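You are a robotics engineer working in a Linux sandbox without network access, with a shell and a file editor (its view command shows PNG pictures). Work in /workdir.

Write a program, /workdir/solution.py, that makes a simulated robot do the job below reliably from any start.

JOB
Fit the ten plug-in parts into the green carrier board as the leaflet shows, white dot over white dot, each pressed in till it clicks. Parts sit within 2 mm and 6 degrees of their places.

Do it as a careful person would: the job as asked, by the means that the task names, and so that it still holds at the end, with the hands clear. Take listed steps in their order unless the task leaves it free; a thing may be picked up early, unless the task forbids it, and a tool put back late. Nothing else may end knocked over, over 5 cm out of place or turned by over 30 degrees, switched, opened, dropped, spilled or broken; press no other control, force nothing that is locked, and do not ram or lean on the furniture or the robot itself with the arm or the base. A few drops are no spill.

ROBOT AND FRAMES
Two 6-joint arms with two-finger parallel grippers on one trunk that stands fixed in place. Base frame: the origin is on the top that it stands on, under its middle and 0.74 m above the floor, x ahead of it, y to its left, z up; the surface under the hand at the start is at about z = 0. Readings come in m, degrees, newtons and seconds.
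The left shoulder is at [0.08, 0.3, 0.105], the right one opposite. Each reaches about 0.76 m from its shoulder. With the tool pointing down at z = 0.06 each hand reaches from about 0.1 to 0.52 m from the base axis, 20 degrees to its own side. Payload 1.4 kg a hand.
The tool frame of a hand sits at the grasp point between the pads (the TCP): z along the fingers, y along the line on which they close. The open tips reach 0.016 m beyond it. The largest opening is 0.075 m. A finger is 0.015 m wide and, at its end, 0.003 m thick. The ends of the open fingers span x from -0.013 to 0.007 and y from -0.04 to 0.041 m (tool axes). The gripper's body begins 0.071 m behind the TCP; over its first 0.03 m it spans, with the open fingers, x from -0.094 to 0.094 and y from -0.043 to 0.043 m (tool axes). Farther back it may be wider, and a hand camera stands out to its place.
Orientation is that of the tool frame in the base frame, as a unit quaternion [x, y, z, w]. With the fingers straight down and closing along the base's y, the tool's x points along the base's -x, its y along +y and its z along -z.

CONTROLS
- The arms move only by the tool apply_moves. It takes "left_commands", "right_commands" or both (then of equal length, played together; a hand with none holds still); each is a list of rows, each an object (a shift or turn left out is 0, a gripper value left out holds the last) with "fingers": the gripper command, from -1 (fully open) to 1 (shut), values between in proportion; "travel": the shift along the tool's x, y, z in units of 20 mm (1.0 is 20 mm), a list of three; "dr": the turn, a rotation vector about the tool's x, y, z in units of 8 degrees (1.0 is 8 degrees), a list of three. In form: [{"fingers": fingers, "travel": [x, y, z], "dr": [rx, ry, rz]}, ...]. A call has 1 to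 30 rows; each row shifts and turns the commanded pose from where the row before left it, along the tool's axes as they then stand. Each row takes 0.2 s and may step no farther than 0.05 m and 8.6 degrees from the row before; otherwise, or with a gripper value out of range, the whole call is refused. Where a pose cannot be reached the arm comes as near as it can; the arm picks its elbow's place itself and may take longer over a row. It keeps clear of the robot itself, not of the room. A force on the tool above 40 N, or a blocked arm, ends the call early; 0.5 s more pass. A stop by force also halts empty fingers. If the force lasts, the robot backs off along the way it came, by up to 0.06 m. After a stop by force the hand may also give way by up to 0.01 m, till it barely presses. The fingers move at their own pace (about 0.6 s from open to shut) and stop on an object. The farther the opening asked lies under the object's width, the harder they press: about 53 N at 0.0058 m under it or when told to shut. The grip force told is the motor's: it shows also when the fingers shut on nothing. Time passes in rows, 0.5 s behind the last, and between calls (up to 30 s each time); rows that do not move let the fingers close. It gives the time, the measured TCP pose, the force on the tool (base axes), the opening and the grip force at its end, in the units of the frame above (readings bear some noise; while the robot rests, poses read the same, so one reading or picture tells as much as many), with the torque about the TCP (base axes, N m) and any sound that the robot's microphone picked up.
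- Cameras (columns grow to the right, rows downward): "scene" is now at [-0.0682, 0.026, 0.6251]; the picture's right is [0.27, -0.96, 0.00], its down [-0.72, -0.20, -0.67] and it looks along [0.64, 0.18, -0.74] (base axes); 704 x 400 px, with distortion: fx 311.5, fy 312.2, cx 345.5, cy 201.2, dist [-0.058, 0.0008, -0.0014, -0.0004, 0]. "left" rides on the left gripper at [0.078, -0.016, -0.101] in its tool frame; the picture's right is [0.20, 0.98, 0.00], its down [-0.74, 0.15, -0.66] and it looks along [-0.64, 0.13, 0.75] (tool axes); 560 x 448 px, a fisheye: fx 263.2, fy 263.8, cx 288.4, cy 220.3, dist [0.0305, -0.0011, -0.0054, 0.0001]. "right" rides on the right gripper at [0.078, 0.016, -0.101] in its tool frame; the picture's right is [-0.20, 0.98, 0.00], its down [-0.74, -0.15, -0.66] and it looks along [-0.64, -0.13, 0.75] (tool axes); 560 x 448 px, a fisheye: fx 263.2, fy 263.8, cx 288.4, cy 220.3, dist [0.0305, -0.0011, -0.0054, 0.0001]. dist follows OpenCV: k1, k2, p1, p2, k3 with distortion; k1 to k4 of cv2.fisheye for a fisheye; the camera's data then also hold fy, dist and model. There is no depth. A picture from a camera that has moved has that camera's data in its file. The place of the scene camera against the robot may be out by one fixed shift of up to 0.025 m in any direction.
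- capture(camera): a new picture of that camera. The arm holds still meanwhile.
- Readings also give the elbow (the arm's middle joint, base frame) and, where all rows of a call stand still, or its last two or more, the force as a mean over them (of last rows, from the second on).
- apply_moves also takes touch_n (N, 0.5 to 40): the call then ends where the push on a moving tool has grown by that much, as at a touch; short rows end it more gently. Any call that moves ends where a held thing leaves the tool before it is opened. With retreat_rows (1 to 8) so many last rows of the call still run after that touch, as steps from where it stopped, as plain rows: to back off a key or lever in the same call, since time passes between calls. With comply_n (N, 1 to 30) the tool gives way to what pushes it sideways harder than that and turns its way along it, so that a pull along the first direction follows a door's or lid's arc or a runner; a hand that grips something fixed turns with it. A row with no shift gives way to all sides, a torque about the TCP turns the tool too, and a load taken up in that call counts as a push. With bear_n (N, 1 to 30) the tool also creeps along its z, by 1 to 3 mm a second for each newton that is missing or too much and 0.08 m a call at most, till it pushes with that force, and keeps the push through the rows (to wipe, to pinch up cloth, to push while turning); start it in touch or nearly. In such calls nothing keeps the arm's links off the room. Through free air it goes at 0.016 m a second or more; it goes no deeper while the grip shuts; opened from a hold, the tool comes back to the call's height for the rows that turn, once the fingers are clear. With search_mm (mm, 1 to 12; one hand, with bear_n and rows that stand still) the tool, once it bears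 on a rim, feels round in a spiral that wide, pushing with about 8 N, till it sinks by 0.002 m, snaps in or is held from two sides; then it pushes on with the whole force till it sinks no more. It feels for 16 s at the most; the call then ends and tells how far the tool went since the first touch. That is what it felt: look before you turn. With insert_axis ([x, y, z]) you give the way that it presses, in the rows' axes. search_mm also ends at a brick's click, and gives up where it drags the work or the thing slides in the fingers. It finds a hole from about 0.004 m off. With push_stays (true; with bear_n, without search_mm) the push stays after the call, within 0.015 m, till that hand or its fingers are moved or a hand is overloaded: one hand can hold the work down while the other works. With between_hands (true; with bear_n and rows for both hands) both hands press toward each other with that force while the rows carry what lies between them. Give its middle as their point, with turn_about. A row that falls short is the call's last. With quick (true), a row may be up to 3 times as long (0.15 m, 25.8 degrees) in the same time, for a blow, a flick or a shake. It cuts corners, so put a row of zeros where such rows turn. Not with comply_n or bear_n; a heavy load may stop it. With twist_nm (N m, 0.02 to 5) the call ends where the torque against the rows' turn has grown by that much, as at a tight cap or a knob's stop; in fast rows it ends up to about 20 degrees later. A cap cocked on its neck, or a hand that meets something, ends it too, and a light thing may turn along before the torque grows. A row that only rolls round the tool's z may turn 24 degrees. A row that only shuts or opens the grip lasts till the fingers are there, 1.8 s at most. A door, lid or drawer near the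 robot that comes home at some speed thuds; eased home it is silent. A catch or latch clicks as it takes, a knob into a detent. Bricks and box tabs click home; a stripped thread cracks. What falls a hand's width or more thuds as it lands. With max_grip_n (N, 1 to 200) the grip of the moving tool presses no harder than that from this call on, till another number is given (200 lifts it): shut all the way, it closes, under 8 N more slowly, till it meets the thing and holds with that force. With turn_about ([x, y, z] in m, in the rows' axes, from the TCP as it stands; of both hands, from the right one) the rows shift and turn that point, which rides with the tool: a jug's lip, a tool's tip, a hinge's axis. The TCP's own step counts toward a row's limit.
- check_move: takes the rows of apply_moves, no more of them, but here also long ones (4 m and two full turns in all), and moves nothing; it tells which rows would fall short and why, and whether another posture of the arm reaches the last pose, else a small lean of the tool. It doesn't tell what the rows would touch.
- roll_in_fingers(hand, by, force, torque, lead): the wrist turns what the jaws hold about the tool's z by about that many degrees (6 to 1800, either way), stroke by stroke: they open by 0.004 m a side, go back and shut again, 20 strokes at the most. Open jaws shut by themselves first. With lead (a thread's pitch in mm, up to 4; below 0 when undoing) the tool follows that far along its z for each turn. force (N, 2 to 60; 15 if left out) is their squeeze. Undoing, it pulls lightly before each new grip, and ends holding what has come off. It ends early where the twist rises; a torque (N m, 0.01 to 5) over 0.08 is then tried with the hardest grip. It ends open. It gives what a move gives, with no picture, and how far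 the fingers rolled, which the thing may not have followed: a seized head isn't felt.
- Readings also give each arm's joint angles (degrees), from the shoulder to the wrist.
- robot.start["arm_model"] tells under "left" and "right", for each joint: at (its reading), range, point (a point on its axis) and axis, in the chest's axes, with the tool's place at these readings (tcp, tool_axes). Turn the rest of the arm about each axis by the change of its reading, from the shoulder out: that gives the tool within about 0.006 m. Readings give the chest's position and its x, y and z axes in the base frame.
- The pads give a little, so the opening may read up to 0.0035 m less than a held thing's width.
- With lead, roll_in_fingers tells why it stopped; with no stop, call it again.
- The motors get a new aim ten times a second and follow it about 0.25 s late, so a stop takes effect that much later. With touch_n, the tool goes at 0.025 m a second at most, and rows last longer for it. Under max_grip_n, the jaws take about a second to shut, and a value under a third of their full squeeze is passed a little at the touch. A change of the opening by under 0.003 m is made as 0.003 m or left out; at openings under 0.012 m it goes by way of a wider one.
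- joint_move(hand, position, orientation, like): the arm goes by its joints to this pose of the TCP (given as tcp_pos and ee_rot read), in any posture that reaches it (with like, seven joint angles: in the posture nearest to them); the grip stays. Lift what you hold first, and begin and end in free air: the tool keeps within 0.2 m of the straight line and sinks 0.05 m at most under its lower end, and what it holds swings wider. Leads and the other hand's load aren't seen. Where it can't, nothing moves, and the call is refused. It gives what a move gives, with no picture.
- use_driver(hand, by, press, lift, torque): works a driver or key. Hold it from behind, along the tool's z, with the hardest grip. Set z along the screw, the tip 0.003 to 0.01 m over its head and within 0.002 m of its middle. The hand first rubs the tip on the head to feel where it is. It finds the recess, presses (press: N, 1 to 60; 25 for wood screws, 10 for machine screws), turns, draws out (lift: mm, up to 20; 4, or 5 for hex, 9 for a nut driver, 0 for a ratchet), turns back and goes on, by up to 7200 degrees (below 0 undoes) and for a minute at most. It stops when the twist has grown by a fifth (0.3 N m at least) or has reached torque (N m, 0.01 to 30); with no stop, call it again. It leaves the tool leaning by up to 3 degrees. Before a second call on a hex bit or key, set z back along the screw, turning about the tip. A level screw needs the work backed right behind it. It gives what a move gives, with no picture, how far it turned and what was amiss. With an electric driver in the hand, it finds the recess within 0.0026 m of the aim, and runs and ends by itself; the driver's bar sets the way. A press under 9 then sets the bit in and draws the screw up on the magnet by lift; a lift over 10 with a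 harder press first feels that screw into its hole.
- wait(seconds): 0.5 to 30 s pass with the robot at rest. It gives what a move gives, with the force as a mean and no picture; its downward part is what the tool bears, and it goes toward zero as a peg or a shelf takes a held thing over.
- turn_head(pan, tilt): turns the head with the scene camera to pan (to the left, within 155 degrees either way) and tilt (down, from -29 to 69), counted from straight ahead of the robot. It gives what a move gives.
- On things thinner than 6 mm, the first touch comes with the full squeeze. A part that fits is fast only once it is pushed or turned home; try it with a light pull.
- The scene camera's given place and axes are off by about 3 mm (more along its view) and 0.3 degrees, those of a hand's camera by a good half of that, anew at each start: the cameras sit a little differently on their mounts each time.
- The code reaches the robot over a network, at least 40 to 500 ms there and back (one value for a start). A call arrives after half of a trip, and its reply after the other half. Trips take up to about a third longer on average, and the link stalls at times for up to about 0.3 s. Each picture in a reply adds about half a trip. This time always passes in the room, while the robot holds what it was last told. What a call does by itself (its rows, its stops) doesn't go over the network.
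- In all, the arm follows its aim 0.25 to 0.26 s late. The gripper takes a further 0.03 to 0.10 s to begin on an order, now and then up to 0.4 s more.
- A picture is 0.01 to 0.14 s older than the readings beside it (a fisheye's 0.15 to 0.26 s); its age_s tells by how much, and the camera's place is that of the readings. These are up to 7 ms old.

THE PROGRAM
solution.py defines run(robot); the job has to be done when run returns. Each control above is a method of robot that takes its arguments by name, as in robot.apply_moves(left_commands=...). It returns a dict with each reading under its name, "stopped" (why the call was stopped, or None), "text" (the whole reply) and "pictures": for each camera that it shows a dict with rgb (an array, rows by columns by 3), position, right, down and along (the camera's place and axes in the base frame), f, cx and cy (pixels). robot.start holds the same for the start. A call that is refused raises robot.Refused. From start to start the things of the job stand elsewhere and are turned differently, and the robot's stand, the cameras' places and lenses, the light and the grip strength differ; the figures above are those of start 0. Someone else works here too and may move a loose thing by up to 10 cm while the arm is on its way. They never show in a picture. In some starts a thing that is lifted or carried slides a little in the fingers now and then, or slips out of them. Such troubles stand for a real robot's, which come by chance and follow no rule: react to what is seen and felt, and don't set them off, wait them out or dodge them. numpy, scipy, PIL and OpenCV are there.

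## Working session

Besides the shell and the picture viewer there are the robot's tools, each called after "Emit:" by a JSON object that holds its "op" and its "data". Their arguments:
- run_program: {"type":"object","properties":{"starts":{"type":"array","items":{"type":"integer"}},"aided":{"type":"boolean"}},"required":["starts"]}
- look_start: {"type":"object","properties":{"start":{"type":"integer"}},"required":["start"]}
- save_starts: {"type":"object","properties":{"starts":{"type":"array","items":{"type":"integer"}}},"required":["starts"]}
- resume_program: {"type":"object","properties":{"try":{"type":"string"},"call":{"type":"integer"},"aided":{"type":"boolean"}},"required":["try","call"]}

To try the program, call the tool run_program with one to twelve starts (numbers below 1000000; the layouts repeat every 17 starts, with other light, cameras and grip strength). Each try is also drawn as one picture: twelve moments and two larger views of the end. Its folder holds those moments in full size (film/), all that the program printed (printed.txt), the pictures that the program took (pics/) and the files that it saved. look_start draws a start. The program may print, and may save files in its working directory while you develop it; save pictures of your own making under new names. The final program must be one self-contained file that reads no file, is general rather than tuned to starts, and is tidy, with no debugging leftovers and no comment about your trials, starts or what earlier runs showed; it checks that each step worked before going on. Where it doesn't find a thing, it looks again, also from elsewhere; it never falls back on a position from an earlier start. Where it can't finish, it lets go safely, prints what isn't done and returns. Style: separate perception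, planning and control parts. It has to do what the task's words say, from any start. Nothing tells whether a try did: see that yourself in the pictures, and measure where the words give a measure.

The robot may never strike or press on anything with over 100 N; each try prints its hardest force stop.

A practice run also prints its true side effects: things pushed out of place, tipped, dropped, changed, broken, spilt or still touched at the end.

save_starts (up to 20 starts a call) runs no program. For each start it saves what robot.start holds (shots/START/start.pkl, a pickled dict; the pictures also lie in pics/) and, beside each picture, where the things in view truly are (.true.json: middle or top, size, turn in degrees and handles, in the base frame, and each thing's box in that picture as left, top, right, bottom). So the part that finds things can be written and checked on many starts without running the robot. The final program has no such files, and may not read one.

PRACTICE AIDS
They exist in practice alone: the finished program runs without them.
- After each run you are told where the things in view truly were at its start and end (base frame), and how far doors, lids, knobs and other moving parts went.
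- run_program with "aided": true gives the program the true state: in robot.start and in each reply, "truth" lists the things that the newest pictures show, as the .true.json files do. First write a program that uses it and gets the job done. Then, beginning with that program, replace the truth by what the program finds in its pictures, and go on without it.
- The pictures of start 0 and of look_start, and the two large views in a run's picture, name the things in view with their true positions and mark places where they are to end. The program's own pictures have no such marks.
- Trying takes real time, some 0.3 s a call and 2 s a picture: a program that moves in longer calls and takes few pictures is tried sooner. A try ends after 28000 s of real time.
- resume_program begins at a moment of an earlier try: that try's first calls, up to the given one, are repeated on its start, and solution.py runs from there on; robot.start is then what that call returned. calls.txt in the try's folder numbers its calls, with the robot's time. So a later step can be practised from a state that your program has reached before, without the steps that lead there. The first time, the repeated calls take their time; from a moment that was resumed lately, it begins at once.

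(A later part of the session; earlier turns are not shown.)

```bash
cd /workdir && cat src/e_room.py src/e_z_plans.py
```

```text
# =============================================================================
# PLANNING: what stands where, and how far a hand stays from it
# =============================================================================

Block = namedtuple("Block", "pose half")     # an oriented box: its middle's frame and half its size
Clearance = namedtuple("Clearance", "things robot table")
FAR = 0.05                                   # clearances beyond this are all alike
LINK_RADIUS = 0.045


def block(pose, low, high):
    return Block(pose @ shift(*np.add(low, high) / 2), np.subtract(high, low) / 2)


ROBOT_RODS = [((0.06, y, 0), (0.06, y, 0.10), 0.055) for y in (-0.3, 0.3)] + [((-0.03, 0, 0), (-0.03, 0, 0.06), 0.072)]
MAST = ((-0.03, 0, 0.07), (-0.09, 0, 0.6), 0.04)
ROBOT_BLOCKS = [block(shift(0.06, y, 0), (-0.042, -0.107, -0.1), (0.042, 0.107, 0.015)) for y in (-0.3, 0.3)]


class Part:
    """A loose part. It is doubtful while it has been seen only in part and from afar."""

    def __init__(self):
        self.kind = self.pose = self.model = None
        self.pixel_size, self.doubtful, self.bad_holds, self.setbacks = np.inf, True, set(), 0

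    def see(self, kind, pose, pixel_size=np.inf, doubtful=False):
        if kind == "buzzer" and pose[Z, Z] > 0.99:
            pose = pose @ spin(Z, -heading(pose))
        self.kind, self.pose, self.model = kind, pose, part_model(kind)
        self.pixel_size, self.doubtful = pixel_size, doubtful
        return self

    @property
    def middle(self):
        return carry(self.pose, self.model.middle)


class World:
    """All that is known of the work area."""

    def __init__(self, board, leaflet):
        self.board, self.leaflet = board, leaflet
        self.loose, self.seated, self.false_spots = [], set(), []

    def seat(self, place):
        return self.board @ seat_on_board(place)

    def riders(self):
        """The seated parts, with their poses on the board."""
        return [(part_model(PLACES[place].kind), seat_on_board(place)) for place in self.seated]

    def fixtures(self):
        return [(board_model(), self.board)] + [(model, self.board @ pose) for model, pose in self.riders()]

    def fixed_blocks(self):
        blocks = [block(self.board, solid.low, solid.high) for solid in board_model().solids[:2]]
        blocks += [block(pose, model.low, model.high) for model, pose in self.fixtures()[1:]]
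        return blocks + [block(self.leaflet, (-0.004, -0.215, 0), (0.15, 0.215, 0.305))]

    def blocks(self, but=None, free_place=None):
        """Boxes round everything but one part and the socket that it goes to."""
        blocks = [block(part.pose, part.model.low, part.model.high) for part in self.loose
                  if part is not but and not part.doubtful]
        for place in set(range(len(PLACES))) - self.seated - {free_place}:
            outline = part_model(PLACES[place].kind).high[:2] + SOCKET_WALL * MM
            blocks.append(block(self.seat(place), (*-outline, 0), (*outline, SOCKET_HEIGHT * MM)))
        return blocks + self.fixed_blocks()


@lru_cache(64)
def gripper_points(opening):
    """Points on the gripper, in the tool's frame (opening in mm)."""
    points = []
    for z in (16.3, 11, 5, -3, -12, -26, -40, -55):
        back, front, outer = (np.interp(-z, (-16.3, 12, 55), v) for v in ((-6.6, -33, -98), (6.6, 13, 22), (3, 8, 26)))
        for x, side, y in itertools.product(span(back, front, 8 if z > -10 else 22), (-1, 1), (0, outer)):
            points.append((x, side * (opening / 2 + (y if x > -50 else y / 2)), z))
    points += itertools.product(span(-95, 28, 35), span(-47, 47, 35), (-70, -100))
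    return np.array(points) * MM


def hand_points(arm, opening):
    housing = np.array(list(itertools.product((-14, 0, 14), (-14, 14), (-24, 0)))) * MM
    return np.vstack([gripper_points(2 * round(opening / 2 / MM)), carry(arm.mount, housing),
                      span(place_of(arm.mount), (0, 0, -0.13), 0.025)])


def arm_rods(arm, joints):
    shoulder, elbow, wrist, roll, tool = map(place_of, arm.links(joints + arm.joint_errors))
    return [(shoulder, elbow, LINK_RADIUS), (elbow, wrist, 0.06), (wrist, roll, 0.06), (roll, (roll + 2 * tool) / 3, 0.09)]


def distance_to_blocks(points, blocks):
    """Each point's distance to the nearest block; below 0 inside one."""
    flat = points.reshape(-1, 3)
    (x, y, z), nearest = flat.T.copy(), np.full(len(flat), 1.0)
    for pose, half in blocks:
        middle, reach = place_of(pose), np.abs(pose[:3, :3]) @ half + FAR + LINK_RADIUS * (half[Z] > 0.1)
        near = np.flatnonzero((np.abs(x - middle[X]) < reach[X]) & (np.abs(y - middle[Y]) < reach[Y])
                              & (z < middle[Z] + reach[Z]))
        outside = np.abs((flat[near] - middle) @ pose[:3, :3]) - half
        nearest[near] = np.minimum(nearest[near], norm(np.maximum(outside, 0), axis=1) + np.minimum(outside.max(1), 0))
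    return nearest.reshape(points.shape[:-1])


def distance_to_rod(points, a, b, radius):
    offset, length = points - a, np.subtract(b, a)
    along = np.clip((offset * length).sum(-1) / (length ** 2).sum(-1), 0, 1)
    return norm(offset - along[..., None] * length, axis=-1) - radius


class Room:
    """What one arm has to keep clear of."""

    def __init__(self, arm, blocks, other_arm):
        self.arm, self.blocks, self.rods = arm, blocks, [*ROBOT_RODS, MAST, *other_arm]

    def clearance(self, joints, opening, load=np.zeros((0, 3))):
        """How far the arm stays from things, the robot's body and the table, at each of some joint angles."""
        shoulder, elbow, wrist, roll, tool = self.arm.links(joints + self.arm.joint_errors)
        hand = carry(tool @ self.arm.tool_error, np.vstack([load, hand_points(self.arm, opening)]))
        motors = np.concatenate([place_of(wrist)[:, None], carry(roll, [(0, 0, 0), (0, 0, 0.045)])], 1)
        points = np.concatenate([hand, motors], 1)
        radii = np.r_[np.zeros(hand.shape[1]), [LINK_RADIUS] * motors.shape[1]]
        rods = self.rods + [(place_of(shoulder)[:, None], place_of(elbow)[:, None], 0.04)]
        body = [distance_to_rod(points[:, ::-2], *rod) - radii[::-2] for rod in rods]
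        body += [distance_to_blocks(hand, ROBOT_BLOCKS)]
        return Clearance(np.minimum((distance_to_blocks(points, self.blocks) - radii).min(1), FAR),
                         np.minimum(np.concatenate(body, 1).min(1), FAR), hand[..., Z].min(1))
# =============================================================================
# PLANNING: holds, regrasps and routes
# =============================================================================

Hold = namedtuple("Hold", "tool width plugs cost")   # the tool's pose in the part's frame; fit to plug it in?
Step = namedtuple("Step", "hand number hold grasp target final")

APPROACH = 0.032                  # the straight way down to a part, a socket or the table
FINGER_ROOM = 0.008               # by how much the jaws open beyond a part's width, at the least
PITCH_RANGE = rad([-35.5, 48.5])  # beyond it the gripper would come too near the table
TURNING_PITCH = rad(38.5)
HALF_TIP = 0.0066


def holds_along(closing, approach, tip, width, plugs, cost):
    """A hold with the camera on either side."""
    return [Hold(frame(np.array([np.cross(y, approach), y, approach]).T, tip - TIP * approach), width * MM, plugs, cost)
            for y in (closing, -closing)]


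@lru_cache(None)
def holds_of(kind):
    """The ways to take a part: from above as it stands, and from its sides, to move it or to turn it over."""
    model, axes, holds = part_model(kind), np.eye(3), []
    for angle, width, height, plugs in TOP_GRIPS[kind]:
        closing = spin(Z, rad(angle))[:3, X]
        for lean in rad([0, -18, 18]):
            tip = UP * (height * MM + HALF_TIP * abs(np.sin(lean)))
            approach = np.sin(lean) * np.cross(closing, UP) - np.cos(lean) * UP
            holds += holds_along(closing, approach, tip, width, plugs and not lean, 2 * abs(lean) + 0.3 * (not plugs))
    for axis, width, middle in SIDE_GRIPS[kind]:
        faces = [sign * axes[other] for other in range(3) if other != axis for sign in (1, -1)]
        for up, lean in itertools.product(faces, [0, -rad(18), rad(18), -TURNING_PITCH, TURNING_PITCH]):
            if up[Z] > 0 and abs(lean) < TURNING_PITCH:
                continue
            approach = np.sin(lean) * np.cross(axes[axis], up) - np.cos(lean) * up
            tip = np.multiply(middle, MM) + 0.004 * approach
            for face in (face for face in faces if -face @ approach > 0.5):
                floor = min(face @ model.low, face @ model.high) + HALF_TIP * norm(np.cross(face, approach))
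                tip += face * max(0, floor + 0.002 - face @ tip)
            holds += holds_along(axes[axis], approach, tip, width, False, 3.5 * lean ** 2)
    return holds


def eased(tool):
    """Tool poses with their pitch brought into its range, about the fingertips."""
    pitch = pitch_of(tool)
    return tool @ spin(Y, pitch - np.clip(pitch, *PITCH_RANGE), (0, 0, TIP)) @ shift(0, 0, -TIP)


def shortfall(value, wanted):
    return np.maximum(1 - value / wanted, 0)


def canted(tool, width, side):
    """A tool pose that leans sideways as far as a part of this width allows."""
    angle = np.arcsin(min(0.005 / width, 0.22))
    lowest = carry(tool, (0, 0, TIP))[Z] - HALF_TIP * abs(tool[Z, X])
    rise = (width / 2 + FINGER_ROOM) * np.sin(angle) - (lowest - 0.001) * (lowest < 0.006)
    return raised(tool @ spin(X, side * angle, (0, 0, TIP)) @ shift(0, 0, -TIP), rise)


def usable(tools):
    """Which tool poses close about level and come from above."""
    return (np.abs(tools[:, Z, Y]) < 0.25) & (np.abs(pitch_of(tools) - PITCH_RANGE.mean()) < rad(55))


def hold_costs(room, hold, tools, spare=0.0):
    """How awkward each of some tool poses is; infinite where it can't be had with room to spare."""
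    costs, able = np.full(len(tools), np.inf), np.flatnonzero(usable(tools))
    tools = eased(tools[able])
    joints = room.arm.joints_for(tools)
    margin = np.minimum(limit_margin(joints), limit_margin(room.arm.joints_for(raised(tools, APPROACH))) + rad(2))
    reached = margin > rad(2.5) + 12 * spare
    if reached.any():
        free = room.clearance(joints[reached], hold.width + FINGER_ROOM)
        reach = norm(place_of(tools[reached])[:, :2] - room.arm.foot[:2], axis=1)
        cost = (hold.cost + shortfall(margin[reached], rad(15)) + 3 * shortfall(free.things, 0.02) ** 2
                + 3 * shortfall(free.robot, 0.04) ** 2 + 10 * np.maximum(np.abs(reach - 0.3) - 0.1, 0))
        clear = (np.minimum(free.things, free.robot) > 0.002 + spare) & (free.table > -0.001)
        costs[able[reached]] = np.where(clear, cost, np.inf)
    return costs


class Journey:
    """The best way for a part into its socket: at once, or set down and taken anew on the way."""

    REGRASP_COST = 2.5

    def __init__(self, world, part, place, rooms):
        self.world, self.part, self.rooms = world, part, rooms
        self.options = [(name, number, hold) for name in rooms for number, hold in enumerate(holds_of(part.kind))]
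        self.seats = world.seat(place) @ spin(Z, np.linspace(0, 2 * np.pi, SYMMETRY[part.kind], endpoint=False))
        self.plugging = self._costs(self.seats)
        self.plugging[[not hold.plugs for _, _, hold in self.options]] = np.inf

    def _costs(self, poses, spare=0.0):
        return np.array([hold_costs(self.rooms[name], hold, poses @ hold.tool, spare) for name, _, hold in self.options])

    def _spots(self):
        """Free places on the table between the arms' feet."""
        grid = itertools.product(np.arange(0.12, 0.45, 0.04), np.arange(-0.32, 0.33, 0.04), [0.004])
        spots = np.array([(*self.part.middle[:2], 0.004)] + list(grid))
        free = distance_to_blocks(spots, self.world.blocks(self.part) + ROBOT_BLOCKS)
        spots = spots[free > norm(self.part.model.high[:2]) + 0.018]
        return spots[spread_out(spots, 24)]

    @cached_property
    def _detours(self):
        """For each option: the cost of going on by way of the table, and where to set the part down."""
        kind, spots = self.part.kind, self._spots()
        faces = [face for face in resting_faces(kind) if face[Z, Z] > 0.9 or self.part.pose[Z, Z] < -0.5
                 or face[Z, :3] @ self.part.pose[Z, :3] > 0.8]
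        rests = np.array([spin(Z, yaw, (*spot[:2], 0)) @ face
                          for face in faces for spot in spots for yaw in rad(np.arange(0, 360, 30))])
        costs = self._costs(rests, spare=0.008) + 0.5 * norm(place_of(rests) - self.part.middle, axis=1)
        to_go = self.plugging.min(1)
        for _ in range(4):
            onward = costs + (costs + to_go[:, None]).min(0) + self.REGRASP_COST
            to_go = np.minimum(to_go, onward.min(1))
        return onward.min(1), rests[onward.argmin(1)]

    def _taking(self, name, number, hold):
        """The cost and the tool's pose for taking the part where it is."""
        tool = self.part.pose @ hold.tool
        if (name, number) in self.part.bad_holds or not usable(tool[None])[0]:
            return np.inf, tool
        tools = np.array([eased(tool)] + [canted(eased(tool), hold.width, side) for side in (-1, 1)])
        costs = hold_costs(self.rooms[name], hold, tools) + (0, 3, 3)
        return costs.min(), tools[costs.argmin()]

    def next_step(self, favour=None):
        """The hold to take now and where it leads, or None. A favoured step is kept if it is nearly as good."""
        taking, grasps = zip(*(self._taking(*option) for option in self.options))
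        taking = np.array(taking) - [0.3 * (favour is not None and favour[:2] == option[:2]) for option in self.options]
        direct = self.plugging.min(1)
        if (taking + direct).min() < self.REGRASP_COST + 1:
            detour, rests = np.full(len(direct), np.inf), None
        else:
            detour, rests = self._detours
        total = taking + np.minimum(direct, detour)
        best = total.argmin()
        self.cost = total[best]  # DEBUG
        if not np.isfinite(total[best]):
            return None
        final = direct[best] <= detour[best]
        return Step(*self.options[best], grasps[best], self.seats[self.plugging[best].argmin()] if final else rests[best], final)


def spread_out(points, count):
    """The indices of some points that lie far apart, beginning with the first."""
    chosen, distance = [], np.full(len(points), np.inf)
    for _ in range(min(count, len(points))):
        chosen.append(distance.argmax())
        distance = np.minimum(distance, norm(points - points[chosen[-1]], axis=1))
    return chosen


def lifted(arm, joints, height):
    """Joint angles with the tool at least so high; it leans outward where the wrist can't keep it as it is."""
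    tool = arm.true_pose(joints)
    rise = max(height - tool[Z, 3], 0)
    higher = arm.joints_for(raised(tool, rise))
    if limit_margin(higher) < rad(-5):
        higher = joints - (0, rise / max(norm(place_of(tool)[:2] - arm.foot[:2]), 0.15), 0, 0, 0, 0)
    return within_limits(higher, min(rad(2), max(limit_margin(joints), 0)))


def route(room, start, goal, opening, load=np.zeros((0, 3)), margin=0.016):
    """Joint angles that lead low and clear from one posture to another, or None."""
    arm, best, best_slack = room.arm, None, 0.004 - margin
    base = max(arm.true_pose(np.array([start, goal]))[:, Z, 3])
    for rise, reach in itertools.product((0, 0.015, 0.035, 0.06), (None, 0.34, 0.26, 0.19)):
        height = min(base, 0.12) + rise
        ends = [lifted(arm, q, height) for q in (start, goal)]
        ways = [arm.posture(q[0], reach, height, q[5]) for q in (start, goal)] if reach else []
        stops = [start, ends[0], *ways, ends[1], goal]
        path = np.vstack([start] + [span(a, b, rad(4))[1:] for a, b in zip(stops, stops[1:]) if norm(a - b) > 1e-3])
        free = room.clearance(path, opening, load)
        free = np.minimum(np.minimum(free.things, free.robot), free.table - 0.012)
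        way = np.r_[0, np.cumsum(norm(np.diff(place_of(arm.true_pose(path)), axis=0), axis=1))]
        wanted = np.minimum(np.minimum(free[0] + 0.25 * way, free[-1] + 0.25 * (way[-1] - way)) - 0.002, margin)
        slack = (free - wanted).min()
        if slack >= 0:
            return path[1:]
        if slack > best_slack and free[1:-1].min(initial=FAR) > 0.003:
            best, best_slack = path[1:], slack
    return best


def viewpoints(room, target, distance, margin):
    """Joint angles at which a hand's camera has a point well in view from about some distance, the best first."""
    arm = room.arm
    ways = itertools.product(rad(np.arange(0, 360, 30)), rad([-35, -18, 0, 22]), rad([8, 22]), (1, 1.25, 1.6, 2.1))
    tools, costs = [], []
    for yaw, pitch, ahead, factor in ways:
        tool = tool_at(target, yaw, pitch)
        tools.append(tool @ shift(*(factor * distance * np.array([np.sin(ahead), 0, -np.cos(ahead)]) - place_of(arm.mount))))
        costs.append(factor + 0.5 * abs(pitch))
    joints, costs = arm.joints_for(np.array(tools)), np.array(costs)
    joints, costs = (values[limit_margin(joints) > rad(4)] for values in (joints, costs))
    if not len(joints):
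        return joints, costs
    free = room.clearance(joints, FULL_OPENING)
    order = [i for i in costs.argsort() if min(free.things[i], free.robot[i], free.table[i] - 0.025) > margin]
    return joints[order], costs[order]


class SocketSearch:
    """Where to lower a plug next, going by the spots at which it has stayed on the socket's rim."""

    STEP, CAPTURE = 0.0002, 0.0008

    def __init__(self):
        self.grid = np.moveaxis(np.mgrid[-15:16, -15:16], 0, -1) * self.STEP
        self.misses = []

    def next_offset(self):
        chance = (1 + (norm(self.grid, axis=-1) / self.CAPTURE) ** 2) ** -2
        for miss in self.misses:
            chance *= 1 - 0.8 * np.exp(-(norm(self.grid - miss, axis=-1) / self.CAPTURE) ** 4)
        return self.grid.reshape(-1, 2)[blur(chance, 0.0006 / self.STEP).argmax()]
```

```bash
cd /workdir && cat src/f_control.py
```

```text
# =============================================================================
# CONTROL: moving one arm
# =============================================================================

JOINT_LAG = rad([0.25, 0.7, 0.4, 0.6, 0.55, 0.45])   # how far friction keeps a moving joint behind its aim
JOINT_SAG = rad([0.03, 0, 0.2, 0, 0, 0])
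SWING, SHOULDER, ELBOW, ROLL = 0, 1, 2, 5
ROW_SHIFT, ROW_TURN = 0.02, rad(8)                   # the units of a row
LONGEST_CALL = 30


class Setback(Exception):
    """A step hasn't worked out. The job goes on from what is seen afterwards."""


def rows_through(poses):
    twists = twist_between(np.array(poses[:-1]), np.array(poses[1:]))
    return [{"travel": (twist[:3] / ROW_SHIFT).tolist(), "dr": (twist[3:] / ROW_TURN).tolist()} for twist in twists]


def steps_between(a, b, pace):
    distance, angle = gap_between(a, b)
    count = max(1, int(np.ceil(max(distance / pace, angle / rad(7.5)))))
    return [blend(a, b, i / count) for i in range(1, count + 1)]


class Hand:
    """Moves one arm. It keeps track of the commanded pose, since rows are steps from there."""

    def __init__(self, robot, name):
        self.robot, self.name, self.arm = robot, name, Arm(name)
        self.clicked = self.calibrated = self.parked = False
        self.take(robot.start)
        self.aim, self.aim_known = self.arm.read_pose(self.joints), False

    def listen(self, reply):
        """Notes whether a plug has clicked home or has popped out again."""
        for sound in re.findall("snap|click|pop", " ".join(re.findall("heard:.*", reply["text"]))):
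            self.clicked = sound != "pop"
        return reply

    def take(self, reply):
        """Takes in a reply's readings; the TCP's place refines the rounded joint angles."""
        self.reply, self.opening = self.listen(reply), reply[f"{self.name}_width"]
        q = np.delete(rad(reply[f"{self.name}_joint angles"]), 2)
        place = place_of(self.arm.read_pose(q))
        slopes = (place_of(self.arm.read_pose(q + 1e-5 * np.eye(6))) - place).T / 1e-5
        self.joints = q + slopes.T @ np.linalg.solve(slopes @ slopes.T + 0.02 * np.eye(3), reply[f"{self.name}_tcp_pos"] - place)

    @property
    def pose(self):
        return self.arm.true_pose(self.joints)

    def view(self):
        data = self.listen(self.robot.capture(camera=self.name))["pictures"][self.name]
        view = hand_view(data, self.arm, self.joints, self.opening)
        keep(self, view)  # DEBUG
        return view

    def call(self, rows, **options):
        """Plays rows; it is a setback if they don't all run."""
        self.take(self.robot.apply_moves(**{f"{self.name}_commands": rows}, **options))
        self.parked = False
        trouble = self.reply["stopped"] or ("out of reach" in self.reply["text"] and "a pose is out of reach")
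        if trouble or "bear_n" in options:
            self.aim, self.aim_known = self.arm.read_pose(self.joints), False
        said(self, rows, options)  # DEBUG
        if trouble:
            raise Setback(trouble)

    def sync(self):
        """Sets the commanded pose to where the tool is. That ends a push, and the straying that many rows bring."""
        self.aim = self.arm.read_pose(within_limits(self.joints - JOINT_SAG, rad(0.5)))
        self.take(self.robot.joint_move(hand=self.name, position=place_of(self.aim).tolist(),
                                        orientation=Rotation.from_matrix(self.aim[:3, :3]).as_quat().tolist()))
        self.aim_known = True
        said(self, [], {"sync": 1} if self.reply[self.name + "_gripper_force"] > 5 else {})  # DEBUG

    def _aims(self, path):
        """Commanded poses for a path of joint angles, each joint leading by what friction will take off."""
        aims, last = [self.aim], self.joints
        for q in path:
            moving = np.abs(q - last) > rad(0.12)
            lead = np.where(moving, np.sign(q - last), 0) * JOINT_LAG
            aims += steps_between(aims[-1], self.arm.read_pose(within_limits(q + lead - JOINT_SAG, rad(0.1))), 0.035)
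            last = np.where(moving, q, last)
        return aims + aims[-1:]

    def _play(self, aims, opening=None):
        for first in range(0, len(aims) - 1, LONGEST_CALL):
            rows = rows_through(aims[first:first + LONGEST_CALL + 1])
            if opening is not None:
                rows[0]["fingers"] = 1 - 2 * opening / FULL_OPENING
            self.aim = aims[first + len(rows)]
            self.call(rows)

    def follow(self, path, opening=None):
        self._play(self._aims(path), opening)
        went(self, path)  # DEBUG

    def can_follow(self, path):
        """Asks the robot whether it would get all the way."""
        aims = self._aims(path)
        rows = rows_through([aims[i] for i in np.unique(np.linspace(0, len(aims) - 1, LONGEST_CALL).round().astype(int))])
        text = self.robot.check_move(**{f"{self.name}_commands": rows})["text"]
        if "fall short" in text: note("   check:", text[:300])  # DEBUG
        return "fall short" not in text

    def line(self, start, goal):
        path = self.arm.joints_for(np.array(steps_between(start, goal, 0.012)))
        if np.isnan(path).any():
            raise Setback("a pose is out of reach")
        return path

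    def glide(self, goal, opening=None):
        """Takes the tool straight to a true pose."""
        self.follow(self.line(self.pose, goal), opening)

    def settle(self, goal, tolerance, tries=4):
        """Glides to a pose, and again while friction keeps the tool off it. Tells how far off it is."""
        for _ in range(tries):
            self.glide(goal)
            distance, angle = gap_between(goal, self.pose)
            if distance < tolerance and angle < 12 * tolerance:
                break
        return distance

    # ---- the last millimetres: each joint is moved by itself, while friction holds the others still

    def _turn_joints(self, turns):
        aim = self.arm.read_pose(self.joints - JOINT_SAG + turns)
        self._play([self.aim, *steps_between(self.aim, aim, 0.004)])

    def _turns_to(self, goal, point):
        """The joints' turns that take a point of the tool to its place at a goal, and how fast each moves it."""
        now = carry(self.pose, point)
        rates = (carry(self.arm.true_pose(self.joints + 1e-5 * np.eye(6)), [point])[:, 0] - now).T / 1e-5
        turns, roll = np.zeros(6), self.arm.side * twist_between(self.pose, goal)[5]
        turns[ROLL] = roll * (abs(roll) > rad(0.5))
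        turns[:3] = np.linalg.solve(rates[:, :3], carry(goal, point) - now - rates @ turns)
        return turns, rates

    def poise(self, goal, point, height):
        """Brings a point of the tool to where the shoulder alone will lower it by some height onto its goal."""
        urge, last = np.zeros(6), np.zeros(6)
        for _ in range(8):
            turns, rates = self._turns_to(goal, point)
            turns[SHOULDER] += height / rates[Z, SHOULDER]
            sideways = norm(rates - np.outer(rates[:, SHOULDER] / rates[Z, SHOULDER], rates[Z]), axis=0)
            wrong = np.abs(turns) * sideways > 0.0004
            wrong[SHOULDER], wrong[ROLL] = abs(turns[SHOULDER] * rates[Z, SHOULDER]) > 0.6 * height, turns[ROLL] != 0
            poised(self, turns * sideways, turns[SHOULDER] * rates[Z, SHOULDER], wrong)  # DEBUG
            if not wrong.any():
                return
            way = np.sign(turns) * wrong
            urge, last = np.where(way == last, urge + 0.25, 0.55), way
            self._turn_joints(wrong * turns + way * urge * JOINT_LAG)

    def lower(self, goal, point, beyond):
        """Turns the shoulder alone, as if to take a point of the tool some way beyond its goal."""
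        turns, rates = self._turns_to(goal, point)
        self._turn_joints(np.eye(6)[SHOULDER] * (turns - beyond / rates[Z, SHOULDER] + JOINT_LAG))

    # ---- simple acts

    def rise(self, height):
        """Takes the tool up, leaning it outward if need be."""
        top = self.pose[Z, 3]
        self.follow([lifted(self.arm, self.joints, z) for z in span(top, top + height, 0.012)[1:]])

    def set_opening(self, opening):
        self.call([{"fingers": 1 - 2 * min(opening / FULL_OPENING, 1)}])

    def bear(self, force, rows):
        """Pushes straight down with a force."""
        self.call([{}] * rows, bear_n=force, insert_axis=(-self.pose[Z, :3]).tolist())


class Grip:
    """A part in a hand, with its pose in the tool's frame."""

    def __init__(self, hand, part, held):
        self.hand, self.part, self.held, self.width = hand, part, held, hand.opening

    @property
    def pose(self):
        return self.hand.pose @ self.held

    @property
    def holds(self):
        return self.hand.opening > self.width - 0.005

    def tool_for(self, pose):
        return pose @ inv(self.held)

    def check(self, view, others):
        """Finds the part between the fingers anew."""
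        fit = fit_held(view, self.part.model, self.hand.pose, self.held, others) if self.holds else NO_FIT
        in_hand(self, fit)  # DEBUG
        if fit.pose is None:
            raise Setback("the part isn't seen between the fingers")
        self.held = fit.pose

    def rests_on(self, plane):
        """Corrects the part's distance from the camera, as it is known to stand on a plane. Tells where it does so."""
        tool, sight = inv(plane) @ self.hand.pose, place_of(self.held) - place_of(self.hand.arm.mount)
        self.held = shift(*sight * -place_of(tool @ self.held)[Z] / (tool[Z, :3] @ sight)) @ self.held
        return place_of(tool @ self.held)
```

```bash
cd /workdir && cat src/g_job.py
```

```text
# =============================================================================
# CONTROL: looking round
# =============================================================================

PARK = rad(-80), 0.22, 0.15       # swing, reach and height of an idle hand
HEAD_TILT = 56
CLOSE_LOOK = 0.9 * MM             # the size of a pixel from which a part can be placed exactly


class Workplace:
    """Keeps the world's model up with what the cameras show, and takes the hands through that world."""

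    def __init__(self, robot):
        self.robot, self.hands = robot, {name: Hand(robot, name) for name in SIDES}
        self.scene_shift, self.world, self.calibration = np.zeros(3), None, None

    # ---- moving about

    def other(self, hand):
        return next(other for other in self.hands.values() if other is not hand)

    def room(self, hand, but=None, free_place=None):
        """What a hand must keep clear of while the other one is parked."""
        other = self.other(hand).arm
        return Room(hand.arm, self.world.blocks(but, free_place), arm_rods(other, other.posture(*PARK)))

    def way(self, hand, joints, opening=None, grip=None):
        """A clear path to some joint angles."""
        if not hand.aim_known:
            hand.sync()
        load = carry(grip.held, grip.part.model.outline) if grip else np.zeros((0, 3))
        path = route(self.room(hand, grip and grip.part), hand.joints, joints, max(hand.opening, opening or 0), load)
        if path is None:
            raise Setback("there is no clear way")
        return path

    def travel(self, hand, joints, opening=None):
        hand.follow(self.way(hand, joints, opening), opening)

    def park(self, hand):
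        if not hand.parked:
            self.travel(hand, hand.arm.posture(*PARK))
            hand.parked = True

    def use(self, name):
        """A hand that is ready to work, with the other one out of its way."""
        hand = self.hands[name]
        self.park(self.other(hand))
        if not hand.calibrated:
            self.calibrate(hand)
        return hand

    # ---- getting to know the place

    def scene_view(self, data, joints):
        picture = Picture(data)
        view = View(picture, shift(*self.scene_shift) @ picture.given, picture.valid)
        arms = [rod for hand, q in zip(self.hands.values(), joints) for rod in arm_rods(hand.arm, q)]
        return View(picture, view.camera, ~outline_mask(view, rods=arms))

    def hand_view(self, hand):
        view = hand.view()
        rods = arm_rods(hand.arm, hand.joints)[:1] + arm_rods(self.other(hand).arm, self.other(hand).joints)
        return View(view.picture, view.camera, view.usable & ~outline_mask(view, rods=rods), view.props)

    def scene_shot(self, pan):
        self.robot.turn_head(pan=pan, tilt=HEAD_TILT)
        return self.robot.capture(camera="scene")["pictures"]["scene"], [hand.joints for hand in self.hands.values()]

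    def set_up(self):
        """Draws the hands back, finds the board and the leaflet, calibrates an arm and looks for the parts."""
        shots = [(self.robot.start["pictures"]["scene"], [hand.joints for hand in self.hands.values()])]
        for hand in self.hands.values():
            hand.sync()
            back = hand.arm.posture(hand.joints[0], *PARK[1:], hand.joints[5])
            hand.follow([*span(hand.joints, back, rad(5))[1:], *span(back, hand.arm.posture(*PARK), rad(6))[1:]])
            hand.parked = True
        board, leaflet = NO_FIT, None
        for pan in (0, 35, -35):
            shots.insert(0, self.scene_shot(pan))
            views = [self.scene_view(*shot) for shot in shots]
            board, leaflet = max(board, find_board(views[0]), key=agreement_of), find_leaflet(views)
            if board.pose is not None and leaflet is not None:
                break
        else:
            raise Setback("the board or the leaflet isn't to be seen")
        seen_at = place_of(board.pose)
        self.world = World(spin(Z, heading(board.pose), (*seen_at[:2], BOARD_HEIGHT)), leaflet)
        self.calibration = Calibration([hand.arm for hand in self.hands.values()], self.world.board)
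        self.use(min(self.hands, key=lambda name: norm(self.hands[name].arm.foot - seen_at)))
        self.scene_shift = place_of(self.world.board) - seen_at
        views = [self.scene_view(*shot) for shot in shots]
        corrected = find_leaflet(views)
        self.world.leaflet = leaflet if corrected is None else corrected
        note("set up", self.world.board, self.scene_shift, self.world.leaflet)  # DEBUG
        for view in reversed(views):
            self.observe(view)

    def calibrate(self, hand):
        """Looks at the board from several sides, to learn the arm's errors and the camera's place on the hand."""
        arm, mounts = hand.arm, []
        joints, costs = viewpoints(self.room(hand), place_of(self.world.board), 0.21, 0.04)
        joints = joints[costs < costs.min(initial=np.inf) + 0.7]
        chosen = list(joints[spread_out(joints * (2, 2, 2, 1.5, 1.5, 1), 6)])
        while chosen:
            try:
                self.travel(hand, chosen.pop(int(norm(chosen - hand.joints, axis=1).argmin())), 0.05)
            except Setback:
                continue
            view = hand.view()
            doubt = 0.045 if len(self.calibration.sightings[arm]) < 2 else 0.015
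            board = fit_board(view, self.world.board, doubt, riders=self.world.riders())
            if board.pose is not None:
                note("calibrate", board.agreement, twist_between(self.world.board, board.pose))  # DEBUG
                self.calibration.add(arm, hand.joints, inv(view.camera) @ board.pose)
                self.world.board = self.calibration.board
                mounts.append(fit_fingers(view, [(board_model(), board.pose)]))
                note("   mount", mounts[-1].agreement, place_of(mounts[-1].pose))  # DEBUG
        if len(mounts) < 2:
            raise Setback(f"the {hand.name} hand's camera doesn't see the board")
        mounts = [place_of(mount.pose) for mount in mounts if mount.agreement > 0.75]
        if mounts:
            arm.mount = frame(arm.mount[:3, :3], np.median(mounts, 0))
        self.calibration.solve()
        self.world.board, hand.calibrated = self.calibration.board, True
        note("calibrated", hand.name, deg(arm.joint_errors), place_of(arm.mount))  # DEBUG

    # ---- keeping track of the loose parts

    def observe(self, view, focus=None):
        """Brings the list of loose parts up to date with a view. The part in focus is placed exactly, or dropped from it."""
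        world = self.world
        hidden = outline_mask(view, world.fixed_blocks() + ROBOT_BLOCKS, ROBOT_RODS)
        for model, pose in view.props:
            hidden |= Drawing(view.picture, [(model, inv(view.camera) @ pose)], (0, 0, *view.picture.size), 1).cover(0) > 0
        hidden, seen = grow(hidden, 2), []
        for blob in find_blobs(view, hidden):
            near = [part for part in world.loose if part not in seen and norm((part.middle - blob.middle)[:2]) < 0.025]
            part = min(near, key=lambda part: norm(part.middle - blob.middle), default=Part())
            if not blob.whole and part.kind is None and any(norm(spot - blob.middle) < 0.02 for spot in world.false_spots):
                continue
            sharper = blob.whole and (part.doubtful or blob.pixel_size < 0.5 * part.pixel_size)
            if part is focus or part.kind is None or (sharper and (focus is None or part.doubtful)):
                if not self.identify(blob, part, exactly=part is focus):
                    continue
            seen.append(part)
        if focus is not None and focus not in seen:
            world.false_spots.append(focus.middle)
        world.loose = seen + [part for part in world.loose if part not in seen and part is not focus
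                              and not view.shows_bare(part.middle, hidden)]
        listed(self, view)  # DEBUG

    def identify(self, blob, part, exactly):
        """Tells whether a patch is one of the parts that are still wanted, and if so notes it."""
        kinds = {PLACES[place].kind for place in range(len(PLACES)) if place not in self.world.seated}
        tries = [(kinds, False)] + [(kinds, True)] * bool(blob.pixel_size < CLOSE_LOOK and (exactly or blob.whole))
        best = Sighting(None, None, 0.0)
        expected = [blob.recall(part.kind, part.pose)] if exactly and part.pixel_size < CLOSE_LOOK else []
        for some, tumbled in [([part.kind], False)] * exactly + tries:
            sightings = blob.recognise(some, tumbled)
            found = blob.pinpoint(sightings, self.world.fixtures(), expected) if exactly else sightings[0]
            best = max(best, found, key=lambda s: s.score)
            if best.score > 0.75:
                break
        identified(self, blob, best, exactly)  # DEBUG
        if best.score > (0.55 if exactly or not blob.whole else 0.25):
            part.see(best.kind, best.pose, blob.pixel_size, doubtful=not (exactly or blob.whole))
            return True
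        return False

    def inspect(self, point, distance, focus=None):
        """Looks at a point with whichever hand sees it best."""
        options = [(cost + norm(hand.arm.foot - point), name, joints) for name, hand in self.hands.items()
                   for joints, cost in zip(*(best[:3] for best in viewpoints(self.room(hand), point, distance, 0.012)))]
        for _, name, joints in sorted(options, key=lambda option: option[0]):
            with suppress(Setback):
                self.travel(self.use(name), joints, FULL_OPENING)
                return self.observe(self.hand_view(self.hands[name]), focus)
        if focus is not None:
            self.world.loose.remove(focus)
            self.world.false_spots.append(focus.middle)

    def survey(self, pan):
        for hand in self.hands.values():
            self.park(hand)
        self.observe(self.scene_view(*self.scene_shot(pan)))

    def searches(self, kind, near):
        """Ever wider looks for a part, one after another."""
        def doubts(kinds):
            for part in sorted(self.world.loose, key=lambda part: norm(part.middle - near)):
                if part in self.world.loose and part.doubtful and part.kind in kinds:
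                    yield partial(self.inspect, part.middle, 0.17, part)

        yield from doubts([kind])
        yield partial(self.survey, 0)
        yield from doubts([kind])
        yield partial(self.inspect, near, 0.2)
        yield from doubts(SYMMETRY)
        spots = [np.array([x, y, 0.01]) for x in (0.12, 0.28, 0.44) for y in np.arange(-0.45, 0.65, 0.18)]
        for look in [partial(self.survey, 40), partial(self.survey, -40),
                     *(partial(self.inspect, spot, 0.24) for spot in sorted(spots, key=lambda spot: norm(spot - near)))]:
            yield look
            yield from doubts([kind])

    def find(self, kind, near):
        """A loose part of a kind, or None. If none is known, it is sought from the head and with the hands."""
        def known():
            parts = [part for part in self.world.loose if part.kind == kind and not part.doubtful]
            return min(parts, key=lambda part: (part.setbacks, norm(part.middle - near)), default=None)

        for look in self.searches(kind, near):
            if known():
                break
            with suppress(Setback):
                look()
        return known()


# =============================================================================
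# CONTROL: the job
# =============================================================================

ORDER = [0, 1, 2, 3, 4, 5, 6, 9, 7, 8]    # the leaflet leaves the order of the last three free
MOST_GRASPS = 12                          # for one place
RIM = 0.0062                              # a plug that rests on its socket stands this much too high
HOVER = 0.003                             # over the rim, while the plug is lined up
MOST_LANDINGS = 14
FEEL_N, PRESS_N = 12, 30


class Job(Workplace):
    def run(self):
        with suppress(Setback):
            self.set_up()
            for place in ORDER:
                self.fill(place)
        for hand in self.hands.values():
            with suppress(Setback):
                self.park(hand)
        missing = [place for place in ORDER if self.world is None or place not in self.world.seated]
        print("Not fitted: " + ", ".join(PLACES[place].kind for place in missing) if missing else "All ten parts are fitted.")

    def fill(self, place):
        """Gets a part into one place of the board, by as many grasps as it takes."""
        near = place_of(self.world.seat(place))
        for _ in range(MOST_GRASPS):
            part = self.find(PLACES[place].kind, near)
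            if part is None:
                return
            near = part.middle
            note("=====", place, part.kind, part.middle)  # DEBUG
            try:
                step = self.hover_over(part, place)
                self.handle(self.hands[step.hand], part, place, step)
            except Setback as setback:
                note("SETBACK", setback)  # DEBUG
                part.setbacks += 1
            if place in self.world.seated:
                return

    def hover_over(self, part, place):
        """Brings a hand over a part, looks at it closely and gives the step to take with it."""
        step, looks, kind = None, 0, part.kind
        while looks < 5:
            if part not in self.world.loose or part.kind != kind:
                raise Setback("the part isn't where it was seen")
            rooms = {name: self.room(hand, part, place) for name, hand in self.hands.items()}
            step = Journey(self.world, part, place, rooms).next_step(step)
            planned(self, part, step)  # DEBUG
            if step is None:
                if looks:
                    break
                self.inspect(part.middle, 0.17, part)
                looks += 1
                continue
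            hand, hover = self.use(step.hand), raised(step.grasp, APPROACH)
            distance, angle = gap_between(hand.pose, hover)
            there = looks and distance < 0.015 and angle < rad(20)
            opening = min(step.hold.width + 0.022, FULL_OPENING)
            try:
                path = [] if there else self.way(hand, within_limits(hand.arm.joints_for(hover), rad(0.5)), opening)
                if not hand.can_follow([*path, *hand.line(raised(step.grasp, APPROACH / 2), step.grasp)]):
                    raise Setback("the arm can't get down to the part")
            except Setback as setback:
                note("   bad hold", setback)  # DEBUG
                part.bad_holds.add((step.hand, step.number))
                continue
            if there:
                return step
            hand.follow(path, opening)
            self.observe(self.hand_view(hand), part)
            looks += 1
        part.doubtful = True
        raise Setback("there is no way to take the part")

    def handle(self, hand, part, place, step):
        """Picks a part up and plugs it in or sets it down. Whatever happens, the hand ends empty and clear."""
        origin, grip = part.pose, None
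        try:
            grip = self.pick_up(hand, part, place, step)
            if step.final:
                self.plug_in(grip, place, step.target)
            else:
                self.set_down(grip, step.target)
        except Setback as setback:
            note("   trouble:", setback)  # DEBUG
            with suppress(Setback):
                if grip and grip.holds:
                    self.withdraw(grip)
                    self.set_down(grip, origin)
            raise
        finally:
            self.let_go(hand)

    def let_go(self, hand):
        if not hand.aim_known:
            hand.sync()
        hand.set_opening(hand.opening + FINGER_ROOM + 0.003)
        hand.rise(APPROACH + 0.008)
        hand.view()  # DEBUG

    def withdraw(self, grip):
        grip.hand.sync()
        grip.hand.rise(max(BOARD_HEIGHT + APPROACH - grip.pose[Z, 3], 0.005))

    def pick_up(self, hand, part, place, step):
        """Takes a part from the table, and gives its pose in the tool's frame."""
        hold, room = step.hold, self.room(hand, part, place)
        joints = hand.arm.joints_for(step.grasp)[None]
        openings = np.minimum(hold.width + FINGER_ROOM + np.array([0.008, 0.004, 0]), FULL_OPENING)
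        opening = max(openings, key=lambda width: min(room.clearance(joints, width).things[0], 0.004))
        hand.glide(raised(step.grasp, APPROACH - 0.003), opening)
        if hand.settle(step.grasp, 0.0015, 3) > 0.004:
            raise Setback("the fingers don't get down to the part")
        hand.set_opening(0)
        if not hold.width - 0.004 < hand.opening < hold.width + 0.002:
            hand.set_opening(0)
        if not hold.width - 0.004 < hand.opening < hold.width + 0.002:
            note("   width", hand.opening * 1000)  # DEBUG
            raise Setback("the fingers haven't closed on the part as planned")
        off = twist_between(np.eye(4), inv(hand.pose) @ part.pose @ hold.tool)
        grasped(self, hand, part, step, off)  # DEBUG
        return Grip(hand, part, nudge(np.eye(4), off * (1, 0, 1, 0, 1, 0)) @ inv(hold.tool))

    def bring(self, grip, target):
        """Carries a part to above a pose."""
        hand = grip.hand
        if grip.pose[Z, 3] < APPROACH:
            hand.rise(APPROACH)
            grip.check(hand.view(), self.world.fixtures())
        joints = hand.arm.joints_for(raised(eased(grip.tool_for(target)), APPROACH))
        if limit_margin(joints) < rad(-3):
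            raise Setback("the part can't be brought there as it is held")
        hand.follow(self.way(hand, within_limits(joints, rad(0.5)), grip=grip))

    def set_down(self, grip, target):
        hand, part = grip.hand, grip.part
        self.bring(grip, target)
        with suppress(Setback):
            grip.check(hand.view(), self.world.fixtures())
        tool = eased(grip.tool_for(target))
        lowest = carry(tool @ grip.held, part.model.outline)[:, Z].min()
        hand.glide(raised(tool, 0.006 - lowest))
        hand.glide(raised(tool, -0.003 - lowest))
        part.see(part.kind, target)
        part.bad_holds.clear()

    def look_at_socket(self, grip, seat):
        """The seat as the hand's camera shows it. The held part's pose is brought up to date, too."""
        view, carried = grip.hand.view(), [(grip.part.model, grip.pose)]
        board = fit_board(view, self.world.board, 0, carried, self.world.riders())
        if board.pose is None:
            board = fit_board(view, self.world.board, 0.015, carried, self.world.riders())
        if board.pose is None:
            raise Setback("the board isn't seen")
        correction = board.pose @ inv(self.world.board)
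        grip.check(view, [(model, correction @ pose) for model, pose in self.world.fixtures()])
        at_socket(self, grip, board, correction @ seat)  # DEBUG
        return correction @ seat

    def plug_in(self, grip, place, seat):
        """Lowers the plug onto its socket till it sinks in, and presses it home."""
        hand, search = grip.hand, SocketSearch()
        self.bring(grip, seat)
        hand.clicked = False
        for _ in range(MOST_LANDINGS):
            hand.glide(raised(grip.tool_for(seat), RIM + 0.012))
            hand.sync()
            seen_seat = self.look_at_socket(grip, seat)
            goal, plug = grip.tool_for(seen_seat @ shift(*search.next_offset(), RIM)), place_of(grip.held)
            hand.glide(raised(goal, HOVER + 0.001))
            hand.poise(goal, plug, HOVER)
            hand.lower(goal, plug, RIM + 0.004)
            landed(self, hand, seen_seat, grip.held, search.next_offset())  # DEBUG
            hand.bear(FEEL_N, 5)
            if not hand.clicked:
                seen_seat = self.look_at_socket(grip, seat)
                offset = place_of(inv(seen_seat) @ grip.pose)
                if offset[Z] < RIM - 0.0015 or norm(offset[:2]) < 0.0007:
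                    hand.bear(PRESS_N, 12)
                    if not hand.clicked:
                        seen_seat = self.look_at_socket(grip, seat)
            hand.sync()
            if hand.clicked:
                self.look_at_socket(grip, seat)  # DEBUG
                self.world.loose.remove(grip.part)
                self.world.seated.add(place)
                return
            search.misses.append(grip.rests_on(seen_seat @ shift(0, 0, RIM))[:2])
            note("   miss", np.r_[search.misses[-1], 0])  # DEBUG
        raise Setback("the part doesn't go in")


def run(robot):
    Job(robot).run()
```

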